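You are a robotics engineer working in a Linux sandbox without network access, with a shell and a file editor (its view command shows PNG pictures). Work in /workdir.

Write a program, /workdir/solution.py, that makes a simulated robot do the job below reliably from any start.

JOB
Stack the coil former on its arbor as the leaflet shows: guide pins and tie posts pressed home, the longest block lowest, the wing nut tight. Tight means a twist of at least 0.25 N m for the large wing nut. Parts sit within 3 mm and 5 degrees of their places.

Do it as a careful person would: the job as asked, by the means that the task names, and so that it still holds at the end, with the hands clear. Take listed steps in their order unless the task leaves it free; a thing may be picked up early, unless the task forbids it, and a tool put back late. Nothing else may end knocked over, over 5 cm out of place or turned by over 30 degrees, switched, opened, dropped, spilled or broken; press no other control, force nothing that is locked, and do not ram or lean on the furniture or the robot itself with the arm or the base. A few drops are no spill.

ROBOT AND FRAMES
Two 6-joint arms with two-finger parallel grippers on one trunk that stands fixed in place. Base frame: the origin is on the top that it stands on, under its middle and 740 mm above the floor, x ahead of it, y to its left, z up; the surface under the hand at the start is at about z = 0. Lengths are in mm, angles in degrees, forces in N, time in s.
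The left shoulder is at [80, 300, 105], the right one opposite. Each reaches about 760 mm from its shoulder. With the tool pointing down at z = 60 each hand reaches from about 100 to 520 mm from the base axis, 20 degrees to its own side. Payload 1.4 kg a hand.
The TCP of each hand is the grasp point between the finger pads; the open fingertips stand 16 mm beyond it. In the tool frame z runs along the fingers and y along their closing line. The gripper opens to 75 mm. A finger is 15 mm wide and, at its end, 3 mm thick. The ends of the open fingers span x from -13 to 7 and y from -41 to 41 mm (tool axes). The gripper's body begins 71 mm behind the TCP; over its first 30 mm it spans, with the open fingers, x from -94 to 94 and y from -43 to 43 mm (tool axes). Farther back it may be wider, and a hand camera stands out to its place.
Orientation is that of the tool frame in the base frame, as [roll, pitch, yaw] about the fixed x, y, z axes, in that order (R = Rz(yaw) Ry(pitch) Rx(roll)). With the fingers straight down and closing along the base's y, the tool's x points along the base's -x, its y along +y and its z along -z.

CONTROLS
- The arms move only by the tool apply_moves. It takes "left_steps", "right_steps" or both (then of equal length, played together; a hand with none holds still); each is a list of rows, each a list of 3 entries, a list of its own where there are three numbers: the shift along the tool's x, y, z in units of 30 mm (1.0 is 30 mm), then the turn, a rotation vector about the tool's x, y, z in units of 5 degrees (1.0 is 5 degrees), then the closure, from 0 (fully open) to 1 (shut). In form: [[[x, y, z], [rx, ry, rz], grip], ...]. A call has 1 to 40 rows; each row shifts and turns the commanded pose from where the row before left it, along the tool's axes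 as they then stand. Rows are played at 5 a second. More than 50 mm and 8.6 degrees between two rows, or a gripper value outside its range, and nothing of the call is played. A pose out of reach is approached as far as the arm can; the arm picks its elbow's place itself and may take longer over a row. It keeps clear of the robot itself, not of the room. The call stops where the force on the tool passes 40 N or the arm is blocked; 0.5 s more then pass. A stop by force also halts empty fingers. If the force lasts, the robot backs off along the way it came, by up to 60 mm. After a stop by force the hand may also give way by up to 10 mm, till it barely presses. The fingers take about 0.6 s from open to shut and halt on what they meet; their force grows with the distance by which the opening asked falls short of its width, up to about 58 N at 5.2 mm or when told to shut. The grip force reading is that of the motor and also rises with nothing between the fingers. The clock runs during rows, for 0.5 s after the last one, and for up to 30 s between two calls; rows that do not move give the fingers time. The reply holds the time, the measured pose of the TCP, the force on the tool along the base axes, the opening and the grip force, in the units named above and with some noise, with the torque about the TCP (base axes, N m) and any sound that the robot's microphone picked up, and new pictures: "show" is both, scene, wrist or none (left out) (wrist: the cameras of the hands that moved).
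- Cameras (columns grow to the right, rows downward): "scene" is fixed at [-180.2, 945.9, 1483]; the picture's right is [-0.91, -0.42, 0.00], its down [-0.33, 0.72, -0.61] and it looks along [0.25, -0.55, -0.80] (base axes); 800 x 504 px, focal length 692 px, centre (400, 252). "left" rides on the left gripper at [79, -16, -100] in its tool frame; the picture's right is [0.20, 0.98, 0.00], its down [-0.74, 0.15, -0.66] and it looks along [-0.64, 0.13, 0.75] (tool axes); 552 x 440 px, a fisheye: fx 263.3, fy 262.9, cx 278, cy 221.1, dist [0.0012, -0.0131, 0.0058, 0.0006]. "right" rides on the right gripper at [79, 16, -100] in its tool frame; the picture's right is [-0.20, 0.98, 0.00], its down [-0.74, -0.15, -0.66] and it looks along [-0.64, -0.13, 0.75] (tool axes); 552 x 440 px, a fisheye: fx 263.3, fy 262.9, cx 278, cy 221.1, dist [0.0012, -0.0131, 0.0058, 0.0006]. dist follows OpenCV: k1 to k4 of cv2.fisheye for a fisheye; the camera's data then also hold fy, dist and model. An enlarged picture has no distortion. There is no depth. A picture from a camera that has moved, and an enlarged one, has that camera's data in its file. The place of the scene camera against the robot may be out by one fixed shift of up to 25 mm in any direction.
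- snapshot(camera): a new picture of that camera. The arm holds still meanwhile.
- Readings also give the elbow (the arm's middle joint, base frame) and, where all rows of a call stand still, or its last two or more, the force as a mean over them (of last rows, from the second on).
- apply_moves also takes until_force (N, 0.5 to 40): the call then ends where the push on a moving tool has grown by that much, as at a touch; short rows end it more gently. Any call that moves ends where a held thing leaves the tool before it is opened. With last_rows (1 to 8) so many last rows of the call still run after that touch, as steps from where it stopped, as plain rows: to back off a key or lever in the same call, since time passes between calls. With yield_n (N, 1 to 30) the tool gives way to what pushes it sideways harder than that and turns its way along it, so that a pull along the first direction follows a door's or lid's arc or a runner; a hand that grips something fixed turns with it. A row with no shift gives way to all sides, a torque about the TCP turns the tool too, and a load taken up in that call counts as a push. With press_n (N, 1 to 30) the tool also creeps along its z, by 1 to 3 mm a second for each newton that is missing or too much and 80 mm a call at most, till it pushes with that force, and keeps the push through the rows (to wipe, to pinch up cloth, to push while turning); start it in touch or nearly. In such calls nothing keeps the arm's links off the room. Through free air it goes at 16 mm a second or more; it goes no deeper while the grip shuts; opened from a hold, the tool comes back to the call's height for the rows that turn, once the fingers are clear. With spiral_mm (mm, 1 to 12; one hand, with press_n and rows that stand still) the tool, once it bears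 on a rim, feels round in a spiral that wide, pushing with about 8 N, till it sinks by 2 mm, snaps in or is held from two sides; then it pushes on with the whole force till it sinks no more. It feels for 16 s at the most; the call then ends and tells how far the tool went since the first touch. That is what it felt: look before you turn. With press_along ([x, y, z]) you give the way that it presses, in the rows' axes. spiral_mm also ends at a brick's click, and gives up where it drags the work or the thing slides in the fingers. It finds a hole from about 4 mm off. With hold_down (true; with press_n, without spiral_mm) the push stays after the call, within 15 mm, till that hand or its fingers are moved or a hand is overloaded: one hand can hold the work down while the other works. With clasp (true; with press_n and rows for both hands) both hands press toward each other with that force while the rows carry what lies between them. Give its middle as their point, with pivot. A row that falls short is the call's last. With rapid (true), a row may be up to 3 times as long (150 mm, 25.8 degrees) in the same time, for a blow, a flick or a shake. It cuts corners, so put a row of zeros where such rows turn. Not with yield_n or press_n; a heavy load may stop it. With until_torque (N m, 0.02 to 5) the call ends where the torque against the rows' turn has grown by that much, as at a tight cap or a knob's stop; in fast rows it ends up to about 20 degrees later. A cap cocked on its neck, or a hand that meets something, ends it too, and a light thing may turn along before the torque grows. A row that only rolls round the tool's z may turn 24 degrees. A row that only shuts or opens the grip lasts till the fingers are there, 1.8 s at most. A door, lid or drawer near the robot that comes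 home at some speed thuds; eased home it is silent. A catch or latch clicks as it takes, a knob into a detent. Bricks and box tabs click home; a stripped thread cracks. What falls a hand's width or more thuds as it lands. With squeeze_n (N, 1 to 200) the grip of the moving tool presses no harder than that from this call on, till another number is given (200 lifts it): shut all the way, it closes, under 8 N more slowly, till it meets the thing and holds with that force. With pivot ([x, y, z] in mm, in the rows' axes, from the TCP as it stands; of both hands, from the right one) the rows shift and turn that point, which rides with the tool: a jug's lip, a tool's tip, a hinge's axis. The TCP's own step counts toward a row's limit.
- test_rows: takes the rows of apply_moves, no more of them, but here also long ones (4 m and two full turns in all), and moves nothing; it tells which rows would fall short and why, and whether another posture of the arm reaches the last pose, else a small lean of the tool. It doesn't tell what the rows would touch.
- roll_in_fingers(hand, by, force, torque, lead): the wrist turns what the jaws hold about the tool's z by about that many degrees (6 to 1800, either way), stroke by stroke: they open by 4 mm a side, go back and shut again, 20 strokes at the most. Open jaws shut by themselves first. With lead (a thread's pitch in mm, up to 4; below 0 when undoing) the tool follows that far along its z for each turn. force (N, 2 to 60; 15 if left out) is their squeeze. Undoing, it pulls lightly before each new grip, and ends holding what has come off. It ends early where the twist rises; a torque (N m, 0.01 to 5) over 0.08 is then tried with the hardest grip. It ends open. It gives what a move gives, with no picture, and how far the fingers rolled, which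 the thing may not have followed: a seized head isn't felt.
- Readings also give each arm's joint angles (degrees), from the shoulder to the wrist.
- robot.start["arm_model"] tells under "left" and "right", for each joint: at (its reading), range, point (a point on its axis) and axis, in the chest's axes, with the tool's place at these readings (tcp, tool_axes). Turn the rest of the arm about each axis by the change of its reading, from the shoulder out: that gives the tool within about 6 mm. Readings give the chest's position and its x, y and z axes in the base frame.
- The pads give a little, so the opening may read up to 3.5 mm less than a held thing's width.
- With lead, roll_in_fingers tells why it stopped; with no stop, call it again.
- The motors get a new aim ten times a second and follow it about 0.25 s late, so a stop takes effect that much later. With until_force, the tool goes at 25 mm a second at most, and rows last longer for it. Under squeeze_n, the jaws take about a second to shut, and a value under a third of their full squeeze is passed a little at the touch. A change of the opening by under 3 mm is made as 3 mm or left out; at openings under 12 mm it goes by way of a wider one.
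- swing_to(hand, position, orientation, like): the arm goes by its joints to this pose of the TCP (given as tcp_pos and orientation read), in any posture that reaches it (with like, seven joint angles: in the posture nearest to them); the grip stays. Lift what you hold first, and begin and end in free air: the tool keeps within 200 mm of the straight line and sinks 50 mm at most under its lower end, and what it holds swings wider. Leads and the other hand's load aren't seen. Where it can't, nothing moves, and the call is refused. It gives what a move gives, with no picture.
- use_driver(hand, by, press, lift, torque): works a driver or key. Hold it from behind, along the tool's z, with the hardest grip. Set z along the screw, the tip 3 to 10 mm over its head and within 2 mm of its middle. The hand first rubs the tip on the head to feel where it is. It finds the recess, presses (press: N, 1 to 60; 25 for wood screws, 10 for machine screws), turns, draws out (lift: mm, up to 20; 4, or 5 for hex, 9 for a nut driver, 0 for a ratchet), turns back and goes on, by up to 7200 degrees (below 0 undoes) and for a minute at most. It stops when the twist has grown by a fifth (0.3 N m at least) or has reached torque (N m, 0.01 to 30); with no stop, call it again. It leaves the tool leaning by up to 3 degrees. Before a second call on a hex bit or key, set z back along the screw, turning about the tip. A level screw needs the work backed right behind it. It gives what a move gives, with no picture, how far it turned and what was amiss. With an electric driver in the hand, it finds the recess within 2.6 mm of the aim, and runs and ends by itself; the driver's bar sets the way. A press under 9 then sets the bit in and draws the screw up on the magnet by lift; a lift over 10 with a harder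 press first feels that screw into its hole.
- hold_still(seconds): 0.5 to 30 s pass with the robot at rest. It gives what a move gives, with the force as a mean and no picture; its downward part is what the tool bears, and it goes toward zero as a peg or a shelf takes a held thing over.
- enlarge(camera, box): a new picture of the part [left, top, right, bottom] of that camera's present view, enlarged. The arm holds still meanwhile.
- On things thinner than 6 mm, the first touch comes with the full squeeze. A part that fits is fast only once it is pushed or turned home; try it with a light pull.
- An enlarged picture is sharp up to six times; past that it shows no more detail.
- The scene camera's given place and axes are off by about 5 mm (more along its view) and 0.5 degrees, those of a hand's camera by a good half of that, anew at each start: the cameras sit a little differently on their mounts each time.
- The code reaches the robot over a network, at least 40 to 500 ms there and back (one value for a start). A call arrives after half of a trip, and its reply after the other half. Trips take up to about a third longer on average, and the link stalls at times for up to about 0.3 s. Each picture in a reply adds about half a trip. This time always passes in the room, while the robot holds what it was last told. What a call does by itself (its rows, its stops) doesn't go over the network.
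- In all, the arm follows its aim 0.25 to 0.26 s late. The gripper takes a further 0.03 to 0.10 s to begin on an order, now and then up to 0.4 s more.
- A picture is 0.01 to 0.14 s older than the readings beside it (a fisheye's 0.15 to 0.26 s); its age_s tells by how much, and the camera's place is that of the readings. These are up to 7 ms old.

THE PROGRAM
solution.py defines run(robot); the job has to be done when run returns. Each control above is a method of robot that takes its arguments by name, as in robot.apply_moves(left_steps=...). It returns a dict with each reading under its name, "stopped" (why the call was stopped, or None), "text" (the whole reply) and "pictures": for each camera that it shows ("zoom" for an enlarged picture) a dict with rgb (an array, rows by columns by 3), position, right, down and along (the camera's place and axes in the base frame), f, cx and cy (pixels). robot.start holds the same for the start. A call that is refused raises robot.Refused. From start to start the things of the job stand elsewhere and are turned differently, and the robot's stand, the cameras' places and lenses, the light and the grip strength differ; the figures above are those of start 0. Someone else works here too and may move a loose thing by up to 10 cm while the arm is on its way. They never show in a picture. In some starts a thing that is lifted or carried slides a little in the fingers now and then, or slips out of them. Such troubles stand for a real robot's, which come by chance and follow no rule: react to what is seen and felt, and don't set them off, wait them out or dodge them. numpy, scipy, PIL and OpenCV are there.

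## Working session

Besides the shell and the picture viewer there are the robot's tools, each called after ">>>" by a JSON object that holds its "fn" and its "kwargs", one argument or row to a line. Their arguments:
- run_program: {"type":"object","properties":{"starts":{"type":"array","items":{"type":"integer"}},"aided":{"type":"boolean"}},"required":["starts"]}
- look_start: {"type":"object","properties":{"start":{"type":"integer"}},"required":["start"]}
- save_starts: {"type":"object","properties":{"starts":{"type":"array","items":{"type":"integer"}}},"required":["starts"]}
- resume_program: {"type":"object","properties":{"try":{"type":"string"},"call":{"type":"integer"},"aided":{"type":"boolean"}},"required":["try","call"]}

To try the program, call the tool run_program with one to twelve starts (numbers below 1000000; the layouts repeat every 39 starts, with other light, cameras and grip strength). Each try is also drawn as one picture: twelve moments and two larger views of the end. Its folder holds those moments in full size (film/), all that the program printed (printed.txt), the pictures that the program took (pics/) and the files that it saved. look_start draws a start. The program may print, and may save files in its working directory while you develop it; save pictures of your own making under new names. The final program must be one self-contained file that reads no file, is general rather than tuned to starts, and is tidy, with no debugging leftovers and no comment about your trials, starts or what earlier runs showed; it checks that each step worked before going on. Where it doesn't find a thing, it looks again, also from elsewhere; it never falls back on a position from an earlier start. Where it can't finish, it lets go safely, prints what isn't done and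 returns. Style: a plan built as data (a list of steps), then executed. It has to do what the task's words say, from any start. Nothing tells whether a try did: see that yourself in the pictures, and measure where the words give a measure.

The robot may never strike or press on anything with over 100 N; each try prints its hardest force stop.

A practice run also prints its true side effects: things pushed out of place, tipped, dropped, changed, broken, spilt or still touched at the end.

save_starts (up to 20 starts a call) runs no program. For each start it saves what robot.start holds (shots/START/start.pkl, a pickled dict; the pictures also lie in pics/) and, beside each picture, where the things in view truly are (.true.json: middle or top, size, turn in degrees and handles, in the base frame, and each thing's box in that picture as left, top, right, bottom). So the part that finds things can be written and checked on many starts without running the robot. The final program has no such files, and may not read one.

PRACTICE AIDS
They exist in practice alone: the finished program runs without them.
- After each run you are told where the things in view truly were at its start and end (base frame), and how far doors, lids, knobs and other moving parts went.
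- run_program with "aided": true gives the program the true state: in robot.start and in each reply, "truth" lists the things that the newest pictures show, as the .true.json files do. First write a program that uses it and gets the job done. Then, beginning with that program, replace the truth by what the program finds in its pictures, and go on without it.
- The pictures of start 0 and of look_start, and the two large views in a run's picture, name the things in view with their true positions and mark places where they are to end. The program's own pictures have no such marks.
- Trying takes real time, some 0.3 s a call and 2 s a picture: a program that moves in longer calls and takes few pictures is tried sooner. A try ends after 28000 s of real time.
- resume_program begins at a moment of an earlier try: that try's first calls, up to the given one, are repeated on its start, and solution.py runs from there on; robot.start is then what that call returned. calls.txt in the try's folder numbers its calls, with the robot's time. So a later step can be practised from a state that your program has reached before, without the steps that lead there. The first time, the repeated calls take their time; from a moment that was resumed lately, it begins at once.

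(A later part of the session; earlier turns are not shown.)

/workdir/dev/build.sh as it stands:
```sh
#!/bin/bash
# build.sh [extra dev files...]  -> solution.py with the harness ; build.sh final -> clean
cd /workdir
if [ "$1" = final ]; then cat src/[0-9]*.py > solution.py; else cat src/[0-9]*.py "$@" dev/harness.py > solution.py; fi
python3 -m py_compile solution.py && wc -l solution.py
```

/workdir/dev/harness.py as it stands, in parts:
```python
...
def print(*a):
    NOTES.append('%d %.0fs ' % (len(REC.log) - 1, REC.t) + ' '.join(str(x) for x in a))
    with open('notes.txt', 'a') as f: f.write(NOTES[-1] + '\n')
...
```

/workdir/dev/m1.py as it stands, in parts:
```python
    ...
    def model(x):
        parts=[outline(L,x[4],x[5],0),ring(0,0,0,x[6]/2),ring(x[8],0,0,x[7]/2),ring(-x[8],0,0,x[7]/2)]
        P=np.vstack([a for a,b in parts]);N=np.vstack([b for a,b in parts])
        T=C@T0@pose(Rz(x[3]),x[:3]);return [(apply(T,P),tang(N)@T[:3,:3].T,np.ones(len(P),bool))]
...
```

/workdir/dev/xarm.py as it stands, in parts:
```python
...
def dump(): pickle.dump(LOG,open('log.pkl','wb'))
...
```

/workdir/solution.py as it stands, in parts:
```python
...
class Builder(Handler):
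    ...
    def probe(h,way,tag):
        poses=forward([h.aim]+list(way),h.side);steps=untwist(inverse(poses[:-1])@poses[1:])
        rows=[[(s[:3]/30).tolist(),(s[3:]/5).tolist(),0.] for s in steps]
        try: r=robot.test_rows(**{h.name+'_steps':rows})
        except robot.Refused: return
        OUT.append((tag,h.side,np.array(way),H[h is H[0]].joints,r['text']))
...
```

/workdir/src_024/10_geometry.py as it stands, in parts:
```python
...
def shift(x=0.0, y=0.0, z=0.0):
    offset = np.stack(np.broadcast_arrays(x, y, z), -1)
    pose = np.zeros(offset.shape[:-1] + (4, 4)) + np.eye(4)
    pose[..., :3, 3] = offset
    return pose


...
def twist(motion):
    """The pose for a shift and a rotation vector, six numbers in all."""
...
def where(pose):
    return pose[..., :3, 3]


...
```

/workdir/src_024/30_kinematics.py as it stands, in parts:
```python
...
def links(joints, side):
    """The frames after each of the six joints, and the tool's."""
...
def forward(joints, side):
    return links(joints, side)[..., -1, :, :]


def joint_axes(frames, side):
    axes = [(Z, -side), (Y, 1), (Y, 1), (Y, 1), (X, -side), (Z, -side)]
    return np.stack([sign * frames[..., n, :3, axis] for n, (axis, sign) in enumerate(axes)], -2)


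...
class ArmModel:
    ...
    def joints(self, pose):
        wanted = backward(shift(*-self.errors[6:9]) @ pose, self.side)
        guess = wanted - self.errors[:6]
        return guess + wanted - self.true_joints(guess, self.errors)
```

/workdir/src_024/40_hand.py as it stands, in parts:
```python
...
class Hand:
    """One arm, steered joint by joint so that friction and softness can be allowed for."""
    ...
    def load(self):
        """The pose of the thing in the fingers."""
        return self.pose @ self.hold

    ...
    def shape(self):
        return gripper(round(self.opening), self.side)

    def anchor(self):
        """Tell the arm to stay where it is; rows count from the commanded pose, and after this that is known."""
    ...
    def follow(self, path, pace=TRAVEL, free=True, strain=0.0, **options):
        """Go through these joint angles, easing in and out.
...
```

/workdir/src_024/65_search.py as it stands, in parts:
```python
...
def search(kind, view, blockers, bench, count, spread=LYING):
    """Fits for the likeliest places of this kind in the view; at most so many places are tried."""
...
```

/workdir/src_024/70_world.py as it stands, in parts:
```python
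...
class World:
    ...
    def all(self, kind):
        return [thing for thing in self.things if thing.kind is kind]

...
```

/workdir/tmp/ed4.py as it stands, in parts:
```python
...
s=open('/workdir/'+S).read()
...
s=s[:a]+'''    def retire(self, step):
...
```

```bash
cd /workdir; sed -n '/MARK 13/,$p' runs/024_start188/notes.txt | cut -c1-140 | head -48; echo; sed -n '/MARK 14/,$p' runs/024_start192/notes.txt | cut -c1-140 | head -24
```

```text
647 1210s MARK 13
647 1210s move out tie post right 15 at [ 367. -283.    5.] w 13 31.0 tilt 0 roll 0 skew 0
651 1226s   again 0.76 [ 2.1 -1.5 -3.2 -0.1 -0.3 -0. ]
661 1248s   again 0.76 [ 2.   0.3 -0.6  0.1  0.1 -0. ]
661 1248s put down at [ 230. -143.    6.]
661 1248s choose tie post right 12 lean 65 [-11.   0.  37.] at [ 240. -159.    4.]
664 1254s   again 0.74 [-1.1 -1.7 -2.   0.2  0.4  0. ]
670 1264s   load 0.75 [ 0.8  0.   0.2 -0.5 -3.5  0.9] w 11.7
670 1264s placing 12 low -10.0
676 1279s   load 0.57 [-1.2 -2.1 -0.1  0.9  1.7  0.2] w 11.5 at [-1.4 -4.  25.5 -0.2  1.6 -1.1] F -0.09
680 1284s   load 0.78 [-0.1 -1.   0.7  0.3  1.2  0.6] w 11.5 at [ 1.9 -0.3  4.2 -0.2  1.  -0.2] F 0.78
683 1287s   load 0.85 [ 0.1 -0.  -0.3 -0.  -0.   0.2] w 11.5 at [ 3.4 -1.5 -0.4 -0.5 -0.5  0.4] F 2.11
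683 1287s   rub 3
688 1299s   load 0.76 [-0.4  0.3  1.1  0.  -0.6 -0.3] w 11.5 at [ 0.3  0.3 -8.6  0.1 -0.2 -0.1] F 1.66
691 1305s HEARD snap
694 1312s MARK 14
694 1312s choose tie post left -6 lean -50 [-12.  -0.  40.] at [410.  52.   4.]
698 1325s   again 0.79 [-1.5 -1.6 -3.6  0.1  1.4  0. ]
703 1334s   load 0.9 [-4.8  0.4  4.2 -1.2 15.1 -0.6] w 11.5
703 1334s placing 5 low -10.0
710 1352s   load 0.7 [  3.3  -3.9  -4.1   2.6 -13.5   0.9] w 11.5 at [-8.5  2.2 31.5  2.8 13.   0.7] F -0.26
714 1358s   load 0.58 [ 1.1  0.   0.3 -0.2 -0.1 -0.1] w 11.5 at [ 1.5 -1.4  3.5 -0.1  0.1 -0. ] F -0.32
717 1361s   load 0.61 [-0.2 -0.4 -0.1  0.  -0.3  0. ] w 11.5 at [ 2.3 -1.5 -0.5  0.5 -0.9 -0.1] F 1.78
717 1361s   rub 3
722 1373s   load 0.41 [ 0.  0.  0. -0.  0.  0.] w 11.5 at [ 0.8 -1.2 -3.8 -0.6  0.2  0.1] F -0.77
722 1373s Setback: the tie post does not show well in the fingers.
724 1376s   load 0.61 [ 2.   3.  -4.1 -1.1  2.8  0.3] w 11.5
724 1376s placing 1 low -10.0
730 1386s   load 0.55 [-1.8  0.5  3.  -1.9  8.7 -1.2] w 11.5 at [10.5 -3.3 27.3 -1.8 -9.2 -1. ] F -1.3
732 1391s Setback: the left arm did not get where it was sent.
733 1392s placing 2 low -10.0
739 1402s   load 0.65 [ -0.4  -3.1   1.6   1.9 -10.6   0.5] w 11.5 at [-6.6  2.2 17.5  1.7 10.2  1.1] F -1.16
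743 1407s   load 0.59 [ 0.4 -0.8 -0.4  0.6 -0.6  0.3] w 11.5 at [-1.7 -1.3 -0.6  1.   0.2  0.3] F -0.43
746 1410s   load 0.62 [-0.1 -0.4  0.1  0.2 -0.9  0.3] w 11.5 at [ 0.2 -2.  -0.6  0.3 -0.8  0.1] F 2.08
746 1410s   rub 3
751 1422s   load 0.59 [ 0.4  0.1 -0.  -0.2 -2.2 -0.1] w 11.5 at [-2.2 -1.3 -0.6 -0.4  1.   0.2] F -0.44
751 1422s   rub 5
756 1434s   load 0.37 [ 0.  0.  0. -0.  0. -0.] w 11.5 at [-2.6 -0.  -9.2  1.2  0.5  0.4] F 0.25
756 1434s Setback: the tie post does not show well in the fingers.
760 1440s   load 0.82 [ 0.4  4.7  0.5 -1.9  2.9  0.5] w 11.5
760 1440s placing 4 low -10.0
767 1452s   load 0.58 [-0.2 -4.  -0.4  3.  -2.2  1.3] w 11.5 at [-2.9  4.3 23.8  3.9  1.7  1.3] F -1.35
771 1458s   load 0.41 [0. 0. 0. 0. 0. 0.] w 11.5 at [-0.7 -3.6 -0.9  0.4 -0.7  0. ] F 1.37
771 1458s Setback: the tie post does not show well in the fingers.
773 1461s   load 0.82 [-3.3  4.7  4.8 -3.   1.8 -0.8] w 11.5
773 1461s placing 4 low -10.0
779 1472s   load 0.43 [-0.8 -3.8 -3.2  1.3  7.7 -1. ] w 11.5 at [ 3.4  3.  28.   1.4 -8.3  1.4] F -0.96
783 1478s   load 0.46 [-0.5  3.8  4.2 -1.6 -7.7  0.2] w 11.5 at [-4.  -9.3 -6.  -1.6  7.8 -1.6] F -0.69

639 1208s MARK 14
639 1208s move out tie post right 14 at [ 475. -199.    5.] w 40 58.0 tilt 15 roll 0 skew 89
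643 1228s   again 0.78 [-0.2  2.2 -0.3 -1.  -0.4  0. ]
653 1256s   again 0.71 [-4.3 -5.   2.5  0.6  0.2  0. ]
653 1256s put down at [180. 160.   6.]
653 1256s choose tie post left 18 lean 55 [-10.   0.  36.] at [158. 165.  11.]
657 1272s Setback: the left arm was stopped: out of reach.
657 1272s choose tie post left 20 lean 60 [-11.   0.  37.] at [158. 165.  11.]
660 1277s   again 0.78 [ 3.4  1.   0.6  0.8 -0.6 -0. ]
662 1279s Setback: the left arm was stopped: out of reach.
662 1279s choose tie post left 21 lean 55 [-10.   0.  36.] at [157. 164.   8.]
665 1284s Setback: the left arm did not get where it was sent.
665 1284s choose tie post left 26 lean 55 [-10.   0.  36.] at [157. 164.   8.]
668 1290s Setback: the left arm did not get where it was sent.
668 1290s choose tie post left 27 lean 60 [-11.   0.  37.] at [157. 164.   8.]
670 1293s   again 0.74 [ 1.   0.2  0.4  0.2 -0.3 -0.2]
672 1295s Setback: the left arm was stopped: out of reach.
672 1295s choose tie post left 32 lean 60 [-11.   0.  37.] at [157. 164.   7.]
674 1298s   again 0.76 [ 0.1 -0.1 -0.  -0.2 -0.1 -0.2]
676 1300s Setback: the left arm was stopped: out of reach.
676 1300s choose tie post left 35 lean 60 [-11.   0.  37.] at [157. 164.   7.]
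678 1302s   again 0.74 [ 0.1 -0.1 -0.1 -0.1  0.1 -0.1]
680 1304s Setback: the left arm was stopped: out of reach.
680 1304s choose tie post left 30 lean -50 [-12.  -0.  40.] at [157. 164.   7.]
```

```bash
cd /workdir; sed -n '/MARK 2/,/MARK 3/p' runs/024_start187/notes.txt | cut -c1-140 | head -40; echo; sed -n '/MARK 7/,$p' runs/024_start187/notes.txt | cut -c1-140 | head -16;  echo; sed -n '/MARK 15/,/MARK 16/p' runs/024_start191/notes.txt | cut -c1-140 | head -40; echo;  grep -B2 -A2 "no longer" runs/024_start194/notes.txt | cut -c1-140 | head -40
```

```text
129 281s MARK 2
129 281s choose plate left 7 lean 40 [-6.  0. 15.] at [349. 262.  17.]
133 293s   again 0.92 [-2.1  1.9 -0.6  0.  -0.5  0.5]
137 301s STOPPED stopped in row 9 (left hand): the held thing left the tool; the commanded pose is now the 
138 302s Setback: the left arm was stopped: stopped in row 9 (left hand): the held thing left the tool; the commanded pose is now the measur
343 781s choose plate left 8 lean 40 [-6.  0. 15.] at [355. 174.  16.]
347 791s   again 0.93 [-3.6  1.3 -0.1  0.1 -0.1  0.4]
352 801s STOPPED stopped in row 6 (left hand): the held thing left the tool; the commanded pose is now the 
353 802s Setback: the left arm was stopped: stopped in row 6 (left hand): the held thing left the tool; the commanded pose is now the measur
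541 1270s choose plate left 8 lean 40 [-6.  0. 15.] at [346. 350.  16.]
545 1281s   again 0.92 [-4.4  5.   0.7  1.2  0.1  0.6]
550 1289s   load 0.82 [ 0.9  0.4 -0.3 -0.2 -0.   0.1] w 54.9
550 1289s placing 10 low 18
555 1300s   load 0.6 [-0.2 -0.4  0.2  0.1 -0.1 -0.9] w 54.9 at [  0.9  -1.1 145.6  -0.2  -0.4   0.8] F -1.98
559 1305s   load 0.59 [ 0.2  0.6  0.2 -0.6  0.1 -0.5] w 54.9 at [  0.5   0.5 124.    0.5  -0.    0.7] F 1.09
562 1309s   load 0.63 [-0.8 -0.7  0.6  0.4  0.   0.7] w 54.9 at [  0.   -0.4 114.7   0.8   0.1  -0.5] F 0.91
566 1313s   load 0.61 [-0.4 -0.6  0.5  0.5  0.1  0.6] w 54.9 at [  0.3  -0.6 102.2   0.1  -0.   -0.4] F 0.55
569 1316s   load 0.62 [ 0.   0.5 -0.3  0.2  0.  -0. ] w 54.9 at [ 0.2 -0.2 92.3 -0.1 -0.2 -0.2] F 1.13
581 1337s   seated 0.97 [ 0.3  0.3 -0.2 -0.2 -0.  -0.1]
581 1337s MARK 3

760 1652s MARK 7
760 1652s choose green block right 6 lean 40 [10.  0. 19.] at [ 549. -448.    5.]
764 1665s   again 0.88 [ 4.5 -9.5  4.7 -1.1 -0.4 -0.2]
764 1665s Setback: the green block lies otherwise than it did.
765 1666s choose green block right 3 lean 40 [10.  0. 19.] at [ 559. -449.   10.]
768 1670s   again 0.95 [ 3.5 -4.1  1.5 -0.5 -0.1  0.2]
772 1679s Setback: the right arm cannot reach so far.
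772 1679s placing 13 low 45
777 1692s   load 0.49 [-1.1  2.   2.2 -0.1  1.7  0.9] w 35.3 at [  1.1   2.1 145.    0.6   1.5  -0.8] F 1.43
781 1697s   load 0.44 [-0.7 -1.2  0.2  1.5 -0.9  1.9] w 35.3 at [  1.3  -1.6 122.8  -0.1  -1.2  -2.4] F 1.16
784 1701s   load 0.45 [-0.1  0.7 -1.2 -0.6  0.5 -1.2] w 35.3 at [  1.4  -1.1 121.7  -1.5  -0.9   1.6] F 4.14
784 1701s   rub 3
789 1715s   load 0.42 [ 0.  0. -0. -0.  0.  0.] w 35.3 at [ -1.4   1.  122.2   0.1  -0.1  -0.1] F 2.27
789 1715s Setback: the green block does not show well in the fingers.
796 1737s   again 0.97 [-6.1 -4.4  0.8  0.8 -0.5  0.8]
796 1737s put down at [480. -80.   0.]

667 1401s MARK 15
667 1401s choose wing nut left 15 lean -60 [ 0. 11.  9.] at [218.  26.  10.]
671 1411s   again 0.87 [ 2.5  1.  -1.7  1.3 -0.3 -0. ]
677 1424s   load 0.75 [ 0.3  0.5 -1.9  0.9  0.4 -1.7] w 24.0
677 1424s placing 12 low 108.0
682 1438s   load 0.53 [ 1.7  1.8 -1.  -0.2  1.6 -0.1] w 24.0 at [ -0.8   0.8 145.1  -1.3   0.5  -0.1] F -1.55
686 1445s   load 0.55 [-0.5  0.4  0.3  0.2 -0.5 -0.1] w 24.0 at [ -0.2   1.1 123.7   0.3   0.4   0.1] F -0.9
689 1450s   load 0.61 [-0.4  0.9  0.9 -0.1 -0.1  0.4] w 23.8 at [ -0.1   0.5 109.9   0.3  -0.   -0.5] F -0.03
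695 1459s   seated 0.55 [  0.7   1.1 103.    0.1   2.3 178.8]
695 1459s Setback: the wing nut sits too high.
708 1492s   seated 0.38 False
930 2233s Setback: no wing nut lies where it can be gripped.
937 2255s   seated 0.66 [ 1.  -1.1 97.  -0.2 -0.3 13.4]
937 2255s MARK 16

575 1372s choose blue block left 7 lean 40 [-7.  0. 19.] at [ 206. -112.    5.]
579 1385s   again 0.33 False
579 1385s Setback: the blue block is no longer where it was.
582 1394s choose blue block left 13 lean 40 [-7.  0. 19.] at [ 205. -114.    5.]
586 1406s   again 0.35 False
586 1406s Setback: the blue block is no longer where it was.
589 1417s choose blue block left 12 lean 40 [-7.  0. 19.] at [ 206. -113.    5.]
593 1428s   again 0.35 False
593 1428s Setback: the blue block is no longer where it was.
596 1439s choose blue block left 15 lean 30 [-9.  0. 19.] at [ 206. -113.    5.]
600 1450s   again 0.9 [-8.3 -0.3  4.2 -0.3  0.6 -0.4]
```

```bash
cd /workdir; cat runs/024_start187/printed.txt | cut -c1-300; python3 -c "
import cv2
im=cv2.imread('runs/024_start187/film.png');print(im.shape)
cv2.imwrite('tmp/s.png',im[im.shape[0]//2:])"
```

```text
814 1767s Stopped: the green block was given up. Not done: stack green block, stack plate, stack blue block, stack plate, stack white block, stack plate, press_ | setbacks 11 | wall 2734 cpu 159
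(1000, 1280, 3)
```

View /workdir/tmp/s.png

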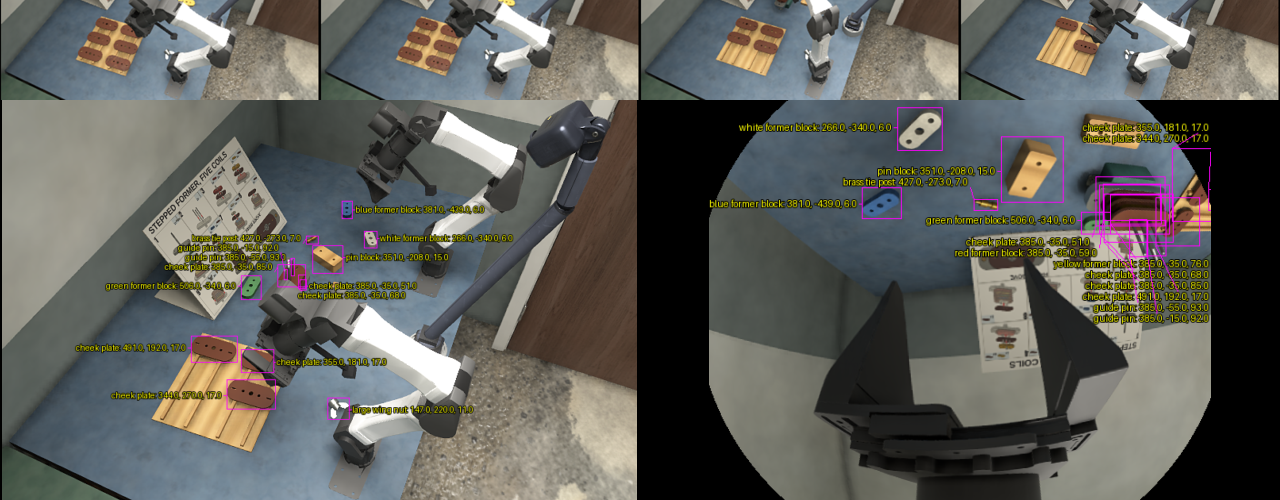

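```bash
cd /workdir; cat > dev/slips.py <<'E'
import glob,pickle,re,sys,numpy as np
for f in sorted(glob.glob(f'/workdir/runs/{sys.argv[1]}_*/log.pkl')):
    L=pickle.load(open(f,'rb'));N={}
    try: notes=open(f.replace('log.pkl','notes.txt')).read().split('\n')
    except OSError: continue
    last=''
    for l in notes:
        if 'choose' in l or 'move out' in l: last=l
        if 'STOPPED' in l and 'left the tool' in l or 'slipped' in l or 'HEARD' in l and 'thud' in l:
            n=int(l.split()[0]);r=L[n][2];h='left' if ' left' in last else 'right'
            print(f.split('/')[-2],l[:50],np.round(r.get(h+'_tcp_pos',0)),'|',last[:90])
E
python3 dev/slips.py '02*'
```

```text
024_start187 137 301s STOPPED stopped in row 9 (left hand): the [342. 271.  65.] | 129 281s choose plate left 7 lean 40 [-6.  0. 15.] at [349. 262.  17.]
024_start187 352 801s STOPPED stopped in row 6 (left hand): the [352. 181.  62.] | 343 781s choose plate left 8 lean 40 [-6.  0. 15.] at [355. 174.  16.]
024_start187 805 1753s STOPPED stopped in row 7 (right hand): t [462. -76. 191.] | 796 1737s choose green block right 22 lean 35 [-5.  0. 19.] at [484. -86.   7.]
024_start187 805 1753s HEARD thud [462. -76. 191.] | 796 1737s choose green block right 22 lean 35 [-5.  0. 19.] at [484. -86.   7.]
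024_start188 163 347s HEARD thud [340.  13. 178.] | 116 243s choose plate left 8 lean 35 [-5.  0. 16.] at [211. 219.  16.]
024_start193 211 456s HEARD thud [385. -36. 168.] | 172 386s choose red block right 16 lean 40 [ 6. -0. 19.] at [ 412. -374.    5.]
```

```bash
cd /workdir; cat > tmp/a.py <<'E'
import glob,re,numpy as np,collections
H={2:0,3:5,4:17,5:22,6:34,7:39,8:51,9:56,10:68,11:73,12:85}
C=collections.Counter();A=[]
for f in sorted(glob.glob('runs/024_*/notes.txt')):
    o=[]
    for l in open(f):
        if 'MARK' in l: mk=l.split()[-1]
        if 'Setback' in l: C[l.split('Setback:')[-1][:45].strip()]+=1
        m=re.search(r'seated ([\d.]+) \[([^\]]*)\]',l)
        if m and mk.isdigit() and int(mk) in H: o.append(f'{m[1]}/{float(m[2].split()[2])-H[int(mk)]:.1f}')
        m=re.search(r'again ([\d.]+) \[([^\]]*)\]',l)
        if m: v=np.array(m[2].split(),float);A.append((np.hypot(*v[:2]),abs(v[2])))
    print(f[14:17],*o)
print(C);print(np.percentile(A,[50,90,99],axis=0))
E
python3 tmp/a.py; sed -n '/MARK 16/,$p' runs/024_start191/notes.txt | cut -c1-110 | awk 'NR<8 || NR>88'; grep seated runs/024_start191/notes.txt | tail -27 | sed 's/.*\[ *//' | awk '{printf "%s ", $3}'
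```

```text
185 0.89/-0.1 0.99/-0.1 0.91/0.3 0.89/0.1 0.88/-0.1 0.97/0.2
186 0.95/-0.3 0.97/-0.1 0.9/0.0 0.93/-0.3 0.89/0.0 0.95/-0.1 0.92/-0.1 0.9/-0.5
187 0.97/-0.2 0.97/0.1 0.96/0.2 0.91/-0.2 0.73/-0.4
188 0.96/-0.3 0.97/0.0 0.96/0.1 0.89/-0.2 0.96/-0.1 0.87/-0.3 0.83/-0.3 0.97/-0.4 0.86/-0.5 0.98/-0.5 0.87/-0.6
190 0.93/-0.3 0.98/0.0
191 0.95/-0.2 0.98/0.0 0.91/0.2 0.98/0.1 0.9/-0.1 0.9/0.0 0.8/-0.4 0.97/-0.4 0.83/-0.4 0.97/-0.7 0.9/-0.6
192 0.96/-0.4 0.98/0.1 0.93/-0.2 0.99/0.2 0.84/0.1 0.95/-0.2 0.91/-0.1 0.97/-0.4 0.88/-0.4 0.95/-0.7 0.89/-0.7
193 0.97/-0.3 0.98/0.0 0.91/0.2 0.97/0.3 0.94/0.0 0.88/0.0 0.91/-0.3
194 0.96/-0.3 0.97/0.2 0.88/-0.1 0.98/-0.1 0.62/0.0 0.99/0.1 0.87/-0.2 0.92/-0.3 0.71/-0.4
195 0.93/-0.2 0.96/0.1 0.85/0.1 0.9/0.2 0.77/-0.1 0.78/1.6
Counter({'the left arm was stopped: out of reach.': 34, 'the right arm finds no place to look from.': 13, 'the right arm was stopped: out of reach.': 9, 'the plate does not go on.': 8, 'the tie post does not show well in the finge': 7, 'the left arm did not get where it was sent.': 4, 'there is no place to take the tie post anew.': 3, 'the blue block is no longer where it was.': 3, 'the guide pin lies otherwise than it did.': 2, 'the green block is no longer where it was.': 1, 'the left arm was stopped: stopped in row 9 (': 1, 'the left arm was stopped: stopped in row 6 (': 1, 'the green block lies otherwise than it did.': 1, 'the right arm cannot reach so far.': 1, 'the green block does not show well in the fi': 1, 'the right arm was stopped: stopped in row 7': 1, 'the plate does not show well in the fingers.': 1, 'the wing nut sits too high.': 1, 'no wing nut lies where it can be gripped.': 1, 'the tie post is no longer where it was.': 1, 'the fingers did not close well on the tie po': 1, 'the tie post lies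 otherwise than it did.': 1, 'the green block sits too high.': 1})
[[3.37401613 0.9       ]
 [7.57137513 2.8       ]
 [9.73309325 7.233     ]]
937 2255s MARK 16
942 2269s   seated 0.71 [-0.1  0.8 98.7  0.3 -0.6 13.8]
945 2279s   torque [-0.02  0.14  0.04] yaw 80.4 w 49.0 F [-1. -2. -0.]
948 2285s   seated 0.72 [  0.3   0.2  98.3   0.2   0.2 169.9]
950 2294s   torque [-0.04  0.13  0.09] yaw 80.5 w 18.7 F [-0. -2. -0.]
953 2301s   seated 0.73 [ 0.   1.  96.9 -0.   0.3 79.5]
955 2310s   torque [-0.08  0.12  0.04] yaw 80.8 w 49.0 F [-1. -2.  0.]
97. 98.7 98.3 96.9 98. 96.5 97.1 95.7 96.5 95.7 95.7 95.3 94.5 94.6 94.2 93.8 93. 93.1 92.6 92.5 91.6 91.8 90.7 91. 89.9 90.1 89.5 
```

```bash
cd /workdir; cat > tmp/probe.py <<'E'
def run(robot):
    H=[Hand(robot,'left'),Hand(robot,'right')]
    rng=np.random.default_rng(1);OUT=[]
    for h in H:
        h.anchor()
        for q0 in ([0,25,63,62,60,-42],[0,8,85,45,100,15]):
            h.follow([h.joints+[0,-15,0,0,0,0],q0])
            T0=forward(q0,h.side)
            for rep in range(5):
                for ang,pace,rise in ((0,4,8),(3,4,10),(3,7,12),(6,7,12),(6,11,20)):
                    T=shift(*rng.normal(0,1.5,2))@T0
                    axis=joint_axes(links(h.joints,h.side),h.side)[4]
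                    A=shift(*where(T)+[0,0,rise])@twist([0,0,0,*axis*ang*rng.choice([-1,1])])@shift(*-where(T))@T
                    t=REC.t
                    h.follow(h.model.joints(np.array([A,shift(z=3)@T,T])),pace,rest=1)
                    OUT.append((h.side,q0[1],ang,pace,REC.t-t,*(where(h.pose)-where(T)),*(h.joints-h.model.joints(T))))
    pickle.dump(OUT,open('probe.pkl','wb'));print(len(OUT))
E
dev/build.sh tmp/probe.py
```

```text
2036 solution.py
```

>>> {"fn": "run_program", "kwargs": {
  "starts": [190,173,188]
}}

```text
start 190: the program ran to its end; ended at 281 s after 106 calls; force stops 0; side effects: none; picture: runs/026_start190/film.png
truly, at the start (base frame, mm): cheek plate middle [340.0, 383.0, 17.0], turned -24.0 degrees; red former block middle [574.0, -348.0, 6.0], turned 178.0 degrees; cheek plate middle [304.0, 303.0, 17.0], turned -24.0 degrees; yellow former block middle [479.0, -79.0, 6.0], turned -63.0 degrees; cheek plate middle [268.0, 223.0, 17.0], turned -24.0 degrees; green former block middle [473.0, -173.0, 6.0], turned -172.0 degrees; cheek plate middle [468.0, 325.0, 17.0], turned -24.0 degrees; blue former block middle [214.0, -262.0, 6.0], turned -20.0 degrees; cheek plate middle [431.0, 245.0, 17.0], turned -24.0 degrees; white former block middle [349.0, -382.0, 6.0], turned 92.0 degrees; cheek plate middle [395.0, 165.0, 17.0], turned -24.0 degrees; guide pin middle [360.0, -267.0, 59.0], turned -69.0 degrees; guide pin middle [408.0, -246.0, 59.0], turned -61.0 degrees; brass tie post middle [311.0, -188.0, 7.0], turned 114.0 degrees; brass tie post middle [511.0, 64.0, 7.0], turned 37.0 degrees; large wing nut middle [273.0, 60.0, 11.0], turned 71.0 degrees
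truly, at the end (base frame, mm): cheek plate middle [340.0, 383.0, 17.0], turned -24.0 degrees; red former block middle [574.0, -348.0, 6.0], turned 178.0 degrees; cheek plate middle [304.0, 303.0, 17.0], turned -24.0 degrees; yellow former block middle [479.0, -79.0, 6.0], turned -63.0 degrees; cheek plate middle [268.0, 223.0, 17.0], turned -24.0 degrees; green former block middle [473.0, -173.0, 6.0], turned -172.0 degrees; cheek plate middle [468.0, 325.0, 17.0], turned -24.0 degrees; blue former block middle [214.0, -262.0, 6.0], turned -20.0 degrees; cheek plate middle [431.0, 245.0, 17.0], turned -24.0 degrees; white former block middle [349.0, -382.0, 6.0], turned 92.0 degrees; cheek plate middle [395.0, 165.0, 17.0], turned -24.0 degrees; guide pin middle [360.0, -267.0, 59.0], turned -69.0 degrees; guide pin middle [408.0, -246.0, 59.0], turned -61.0 degrees; brass tie post middle [311.0, -188.0, 7.0], turned 114.0 degrees; brass tie post middle [511.0, 64.0, 7.0], turned 37.0 degrees; large wing nut middle [273.0, 60.0, 11.0], turned 71.0 degrees
106 281s 100 | setbacks 0 | wall 160 cpu 1

start 173: the program ran to its end; ended at 302 s after 106 calls; force stops 0; side effects: none; picture: runs/026_start173/film.png
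truly, at the start (base frame, mm): cheek plate middle [364.0, 351.0, 17.0], turned -1.0 degrees; red former block middle [483.0, -78.0, 6.0], turned 5.0 degrees; cheek plate middle [362.0, 263.0, 17.0], turned -1.0 degrees; yellow former block middle [530.0, -286.0, 6.0], turned 20.0 degrees; cheek plate middle [360.0, 176.0, 17.0], turned -1.0 degrees; green former block middle [387.0, -208.0, 6.0], turned 67.0 degrees; cheek plate middle [504.0, 348.0, 17.0], turned -1.0 degrees; blue former block middle [166.0, -182.0, 6.0], turned 104.0 degrees; cheek plate middle [502.0, 260.0, 17.0], turned -1.0 degrees; white former block middle [281.0, -264.0, 6.0], turned -114.0 degrees; cheek plate middle [500.0, 172.0, 17.0], turned -1.0 degrees; guide pin middle [453.0, -175.0, 59.0], turned -85.0 degrees; guide pin middle [503.0, -171.0, 59.0], turned -85.0 degrees; brass tie post middle [259.0, 67.0, 7.0], turned -47.0 degrees; brass tie post middle [236.0, 208.0, 7.0], turned -159.0 degrees; large wing nut middle [188.0, 26.0, 11.0], turned 145.0 degrees
truly, at the end (base frame, mm): cheek plate middle [364.0, 351.0, 17.0], turned -1.0 degrees; red former block middle [483.0, -78.0, 6.0], turned 5.0 degrees; cheek plate middle [362.0, 263.0, 17.0], turned -1.0 degrees; yellow former block middle [530.0, -286.0, 6.0], turned 20.0 degrees; cheek plate middle [360.0, 176.0, 17.0], turned -1.0 degrees; green former block middle [387.0, -208.0, 6.0], turned 67.0 degrees; cheek plate middle [504.0, 348.0, 17.0], turned -1.0 degrees; blue former block middle [166.0, -182.0, 6.0], turned 104.0 degrees; cheek plate middle [502.0, 260.0, 17.0], turned -1.0 degrees; white former block middle [281.0, -264.0, 6.0], turned -114.0 degrees; cheek plate middle [500.0, 172.0, 17.0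], turned -1.0 degrees; guide pin middle [453.0, -175.0, 59.0], turned -85.0 degrees; guide pin middle [503.0, -171.0, 59.0], turned -85.0 degrees; brass tie post middle [259.0, 67.0, 7.0], turned -47.0 degrees; brass tie post middle [236.0, 208.0, 7.0], turned -159.0 degrees; large wing nut middle [188.0, 26.0, 11.0], turned 145.0 degrees
106 302s 100 | setbacks 0 | wall 172 cpu 1

start 188: the program ran to its end; ended at 275 s after 106 calls; force stops 0; side effects: none; picture: runs/026_start188/film.png
truly, at the start (base frame, mm): cheek plate middle [200.0, 396.0, 17.0], turned 4.0 degrees; red former block middle [421.0, -367.0, 6.0], turned -25.0 degrees; cheek plate middle [205.0, 308.0, 17.0], turned 4.0 degrees; yellow former block middle [121.0, -13.0, 6.0], turned -88.0 degrees; cheek plate middle [211.0, 221.0, 17.0], turned 4.0 degrees; green former block middle [524.0, -236.0, 6.0], turned 144.0 degrees; cheek plate middle [340.0, 405.0, 17.0], turned 4.0 degrees; blue former block middle [182.0, -308.0, 6.0], turned 47.0 degrees; cheek plate middle [345.0, 317.0, 17.0], turned 4.0 degrees; white former block middle [255.0, 67.0, 6.0], turned 140.0 degrees; cheek plate middle [350.0, 229.0, 17.0], turned 4.0 degrees; guide pin middle [291.0, -116.0, 59.0], turned -81.0 degrees; guide pin middle [341.0, -108.0, 59.0], turned -81.0 degrees; brass tie post middle [411.0, 49.0, 7.0], turned -123.0 degrees; brass tie post middle [366.0, -280.0, 7.0], turned 173.0 degrees; large wing nut middle [432.0, -73.0, 11.0], turned 119.0 degrees
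truly, at the end (base frame, mm): cheek plate middle [200.0, 396.0, 17.0], turned 4.0 degrees; red former block middle [421.0, -367.0, 6.0], turned -25.0 degrees; cheek plate middle [205.0, 308.0, 17.0], turned 4.0 degrees; yellow former block middle [121.0, -13.0, 6.0], turned -88.0 degrees; cheek plate middle [211.0, 221.0, 17.0], turned 4.0 degrees; green former block middle [524.0, -236.0, 6.0], turned 144.0 degrees; cheek plate middle [340.0, 405.0, 17.0], turned 4.0 degrees; blue former block middle [182.0, -308.0, 6.0], turned 47.0 degrees; cheek plate middle [345.0, 317.0, 17.0], turned 4.0 degrees; white former block middle [255.0, 67.0, 6.0], turned 140.0 degrees; cheek plate middle [350.0, 229.0, 17.0], turned 4.0 degrees; guide pin middle [291.0, -116.0, 59.0], turned -81.0 degrees; guide pin middle [341.0, -108.0, 59.0], turned -81.0 degrees; brass tie post middle [411.0, 49.0, 7.0], turned -123.0 degrees; brass tie post middle [366.0, -280.0, 7.0], turned 173.0 degrees; large wing nut middle [432.0, -73.0, 11.0], turned 119.0 degrees
106 275s 100 | setbacks 0 | wall 160 cpu 1
```

```bash
cd /workdir; cat > tmp/a.py <<'E'
import pickle,numpy as np,glob
np.set_printoptions(precision=2,suppress=True,linewidth=200)
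D={f[14:17]:np.array(pickle.load(open(f,'rb'))) for f in sorted(glob.glob('runs/026_*/probe.pkl'))};A=np.vstack(list(D.values()))
for v in np.unique(A[:,2:4],axis=0):
    E=A[(A[:,2:4]==v).all(1)];print(v,'t',E[:,4].mean().round(1),'mean',E[:,5:8].mean(0),'sd',E[:,5:8].std(0),'P<1.2',(np.hypot(E[:,5],E[:,6])<1.2).mean().round(2),'jm',E[:,8:].mean(0),'js',E[:,8:].std(0))
for k,A in D.items():
    for s in(1,-1):
        for p in(25,8):
            E=A[(A[:,0]==s)&(A[:,1]==p)&(A[:,2]>0)];print(k,s,p,E[:,5:8].mean(0),E[:,5:8].std(0))
E
python3 tmp/a.py
```

```text
[0. 4.] t 2.3 mean [-0.13 -0.02  0.4 ] sd [0.59 0.94 1.18] P<1.2 0.72 jm [ 0.02 -0.04 -0.02  0.03 -0.03  0.04] js [0.11 0.22 0.45 0.36 0.25 0.17]
[3. 4.] t 3.1 mean [-0.04  0.01  0.08] sd [0.44 0.99 1.12] P<1.2 0.72 jm [ 0.05 -0.03  0.01 -0.01 -0.02 -0.01] js [0.13 0.16 0.34 0.26 0.17 0.17]
[3. 7.] t 2.3 mean [-0.08  0.15  0.08] sd [0.66 0.84 1.12] P<1.2 0.75 jm [ 0.02 -0.02 -0.    0.02 -0.03  0.  ] js [0.11 0.2  0.29 0.24 0.19 0.13]
[6. 7.] t 3.2 mean [-0.11  0.1  -0.1 ] sd [0.6  0.95 0.73] P<1.2 0.68 jm [ 0.03 -0.03  0.05 -0.01 -0.04  0.01] js [0.13 0.19 0.32 0.25 0.2  0.16]
[ 6. 11.] t 2.5 mean [-0.06  0.11 -0.37] sd [0.63 0.83 0.77] P<1.2 0.75 jm [ 0.01  0.03  0.01  0.03 -0.    0.  ] js [0.13 0.21 0.38 0.29 0.18 0.15]
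173 1 25 [-0.37  0.21  0.22] [0.78 0.69 1.12]
173 1 8 [-0.21 -0.29  0.4 ] [0.53 0.93 0.84]
173 -1 25 [0.06 0.03 0.09] [0.75 0.97 1.53]
173 -1 8 [-0.06  0.69  0.06] [0.66 0.72 1.07]
188 1 25 [ 0.   -0.3   0.24] [0.41 0.7  0.65]
188 1 8 [ 0.02 -0.71 -0.66] [0.44 0.6  0.41]
188 -1 25 [ 0.16 -0.09  0.34] [0.45 0.68 0.79]
188 -1 8 [ 0.22  0.59 -0.97] [0.56 0.78 0.56]
190 1 25 [-0.22 -0.12 -0.13] [0.45 0.86 0.85]
190 1 8 [-0.06  0.1  -0.16] [0.48 0.78 0.68]
190 -1 25 [-0.12  0.3  -0.22] [0.45 0.93 0.71]
190 -1 8 [-0.28  0.7  -0.14] [0.62 0.93 0.92]
```

```bash
cd /workdir; ls runs/024_start189 | tr '\n' ' '; tail -260 runs/024_start189/calls.txt | awk '{d=$2-p;p=$2; c=substr($4,1,1); if(c=="e") printf "\n"; else printf "%s%.1f ", (c=="a"?"":c), d}' | tail -42
```

```text
calls.txt film.png printed.txt solution.py state_0.pkl state_1.pkl state_10.pkl state_11.pkl state_12.pkl state_13.pkl state_14.pkl state_15.pkl state_16.pkl state_2.pkl state_3.pkl state_4.pkl state_5.pkl state_6.pkl state_7.pkl state_8.pkl state_9.pkl state_c.pkl world.pkl 3772.5 1.4 1.9 4.2 
4.2 1.8 3.4 1.4 1.5 1.4 1.2 1.6 4.2 
4.3 2.0 3.4 1.4 1.4 1.4 1.4 1.8 4.2 
4.3 1.8 3.5 1.6 1.4 1.4 1.6 4.2 
4.2 1.8 3.5 1.4 1.1 1.9 4.0 
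4.3 1.8 3.5 1.6 1.4 1.4 1.4 1.6 4.2 
4.4 1.9 3.4 1.3 1.5 1.4 1.4 1.8 4.2 
4.4 1.8 3.4 1.4 1.4 1.4 1.5 1.8 4.3 
4.2 1.8 3.4 1.6 1.5 1.2 1.4 1.8 4.2 
4.1 1.8 3.4 1.6 1.5 1.4 1.4 1.6 4.2 1.6 6.0 2.0 
4.6 2.2 3.5 1.6 1.4 1.4 1.4 1.8 4.2 
4.4 1.8 3.4 1.6 1.4 1.6 1.4 1.8 4.2 
4.3 1.8 3.4 1.6 1.5 1.4 1.5 1.8 4.2 
4.2 2.0 3.4 1.7 1.4 1.4 1.4 1.6 4.2 
4.3 1.9 3.4 1.4 1.4 1.4 1.4 1.8 4.2 
4.0 2.0 3.4 1.5 1.4 1.4 1.4 1.8 4.2 
4.4 1.8 3.4 1.6 1.4 1.5 1.3 1.8 4.2 
4.3 1.8 3.4 1.6 1.4 1.4 1.4 1.8 4.3 
4.2 1.6 3.4 1.6 1.5 1.4 1.4 1.9 4.2 
4.2 1.8 3.4 1.6 1.4 1.5 1.4 1.8 4.2 
4.1 1.8 3.4 1.6 1.4 1.4 1.4 1.8 4.4 
4.1 1.9 3.4 1.7 1.6 1.4 1.4 1.8 4.3 
4.1 1.8 3.5 1.6 1.4 1.4 1.4 1.6 4.2 
4.1 2.0 3.4 1.6 1.4 1.4 1.4 1.8 4.2 
4.0 1.8 3.4 1.6 1.5 1.4 1.4 1.8 4.2 
4.3 1.9 3.4 1.6 1.4 1.5 1.4 1.8 4.2 
4.3 1.8 3.4 1.8 1.4 
```

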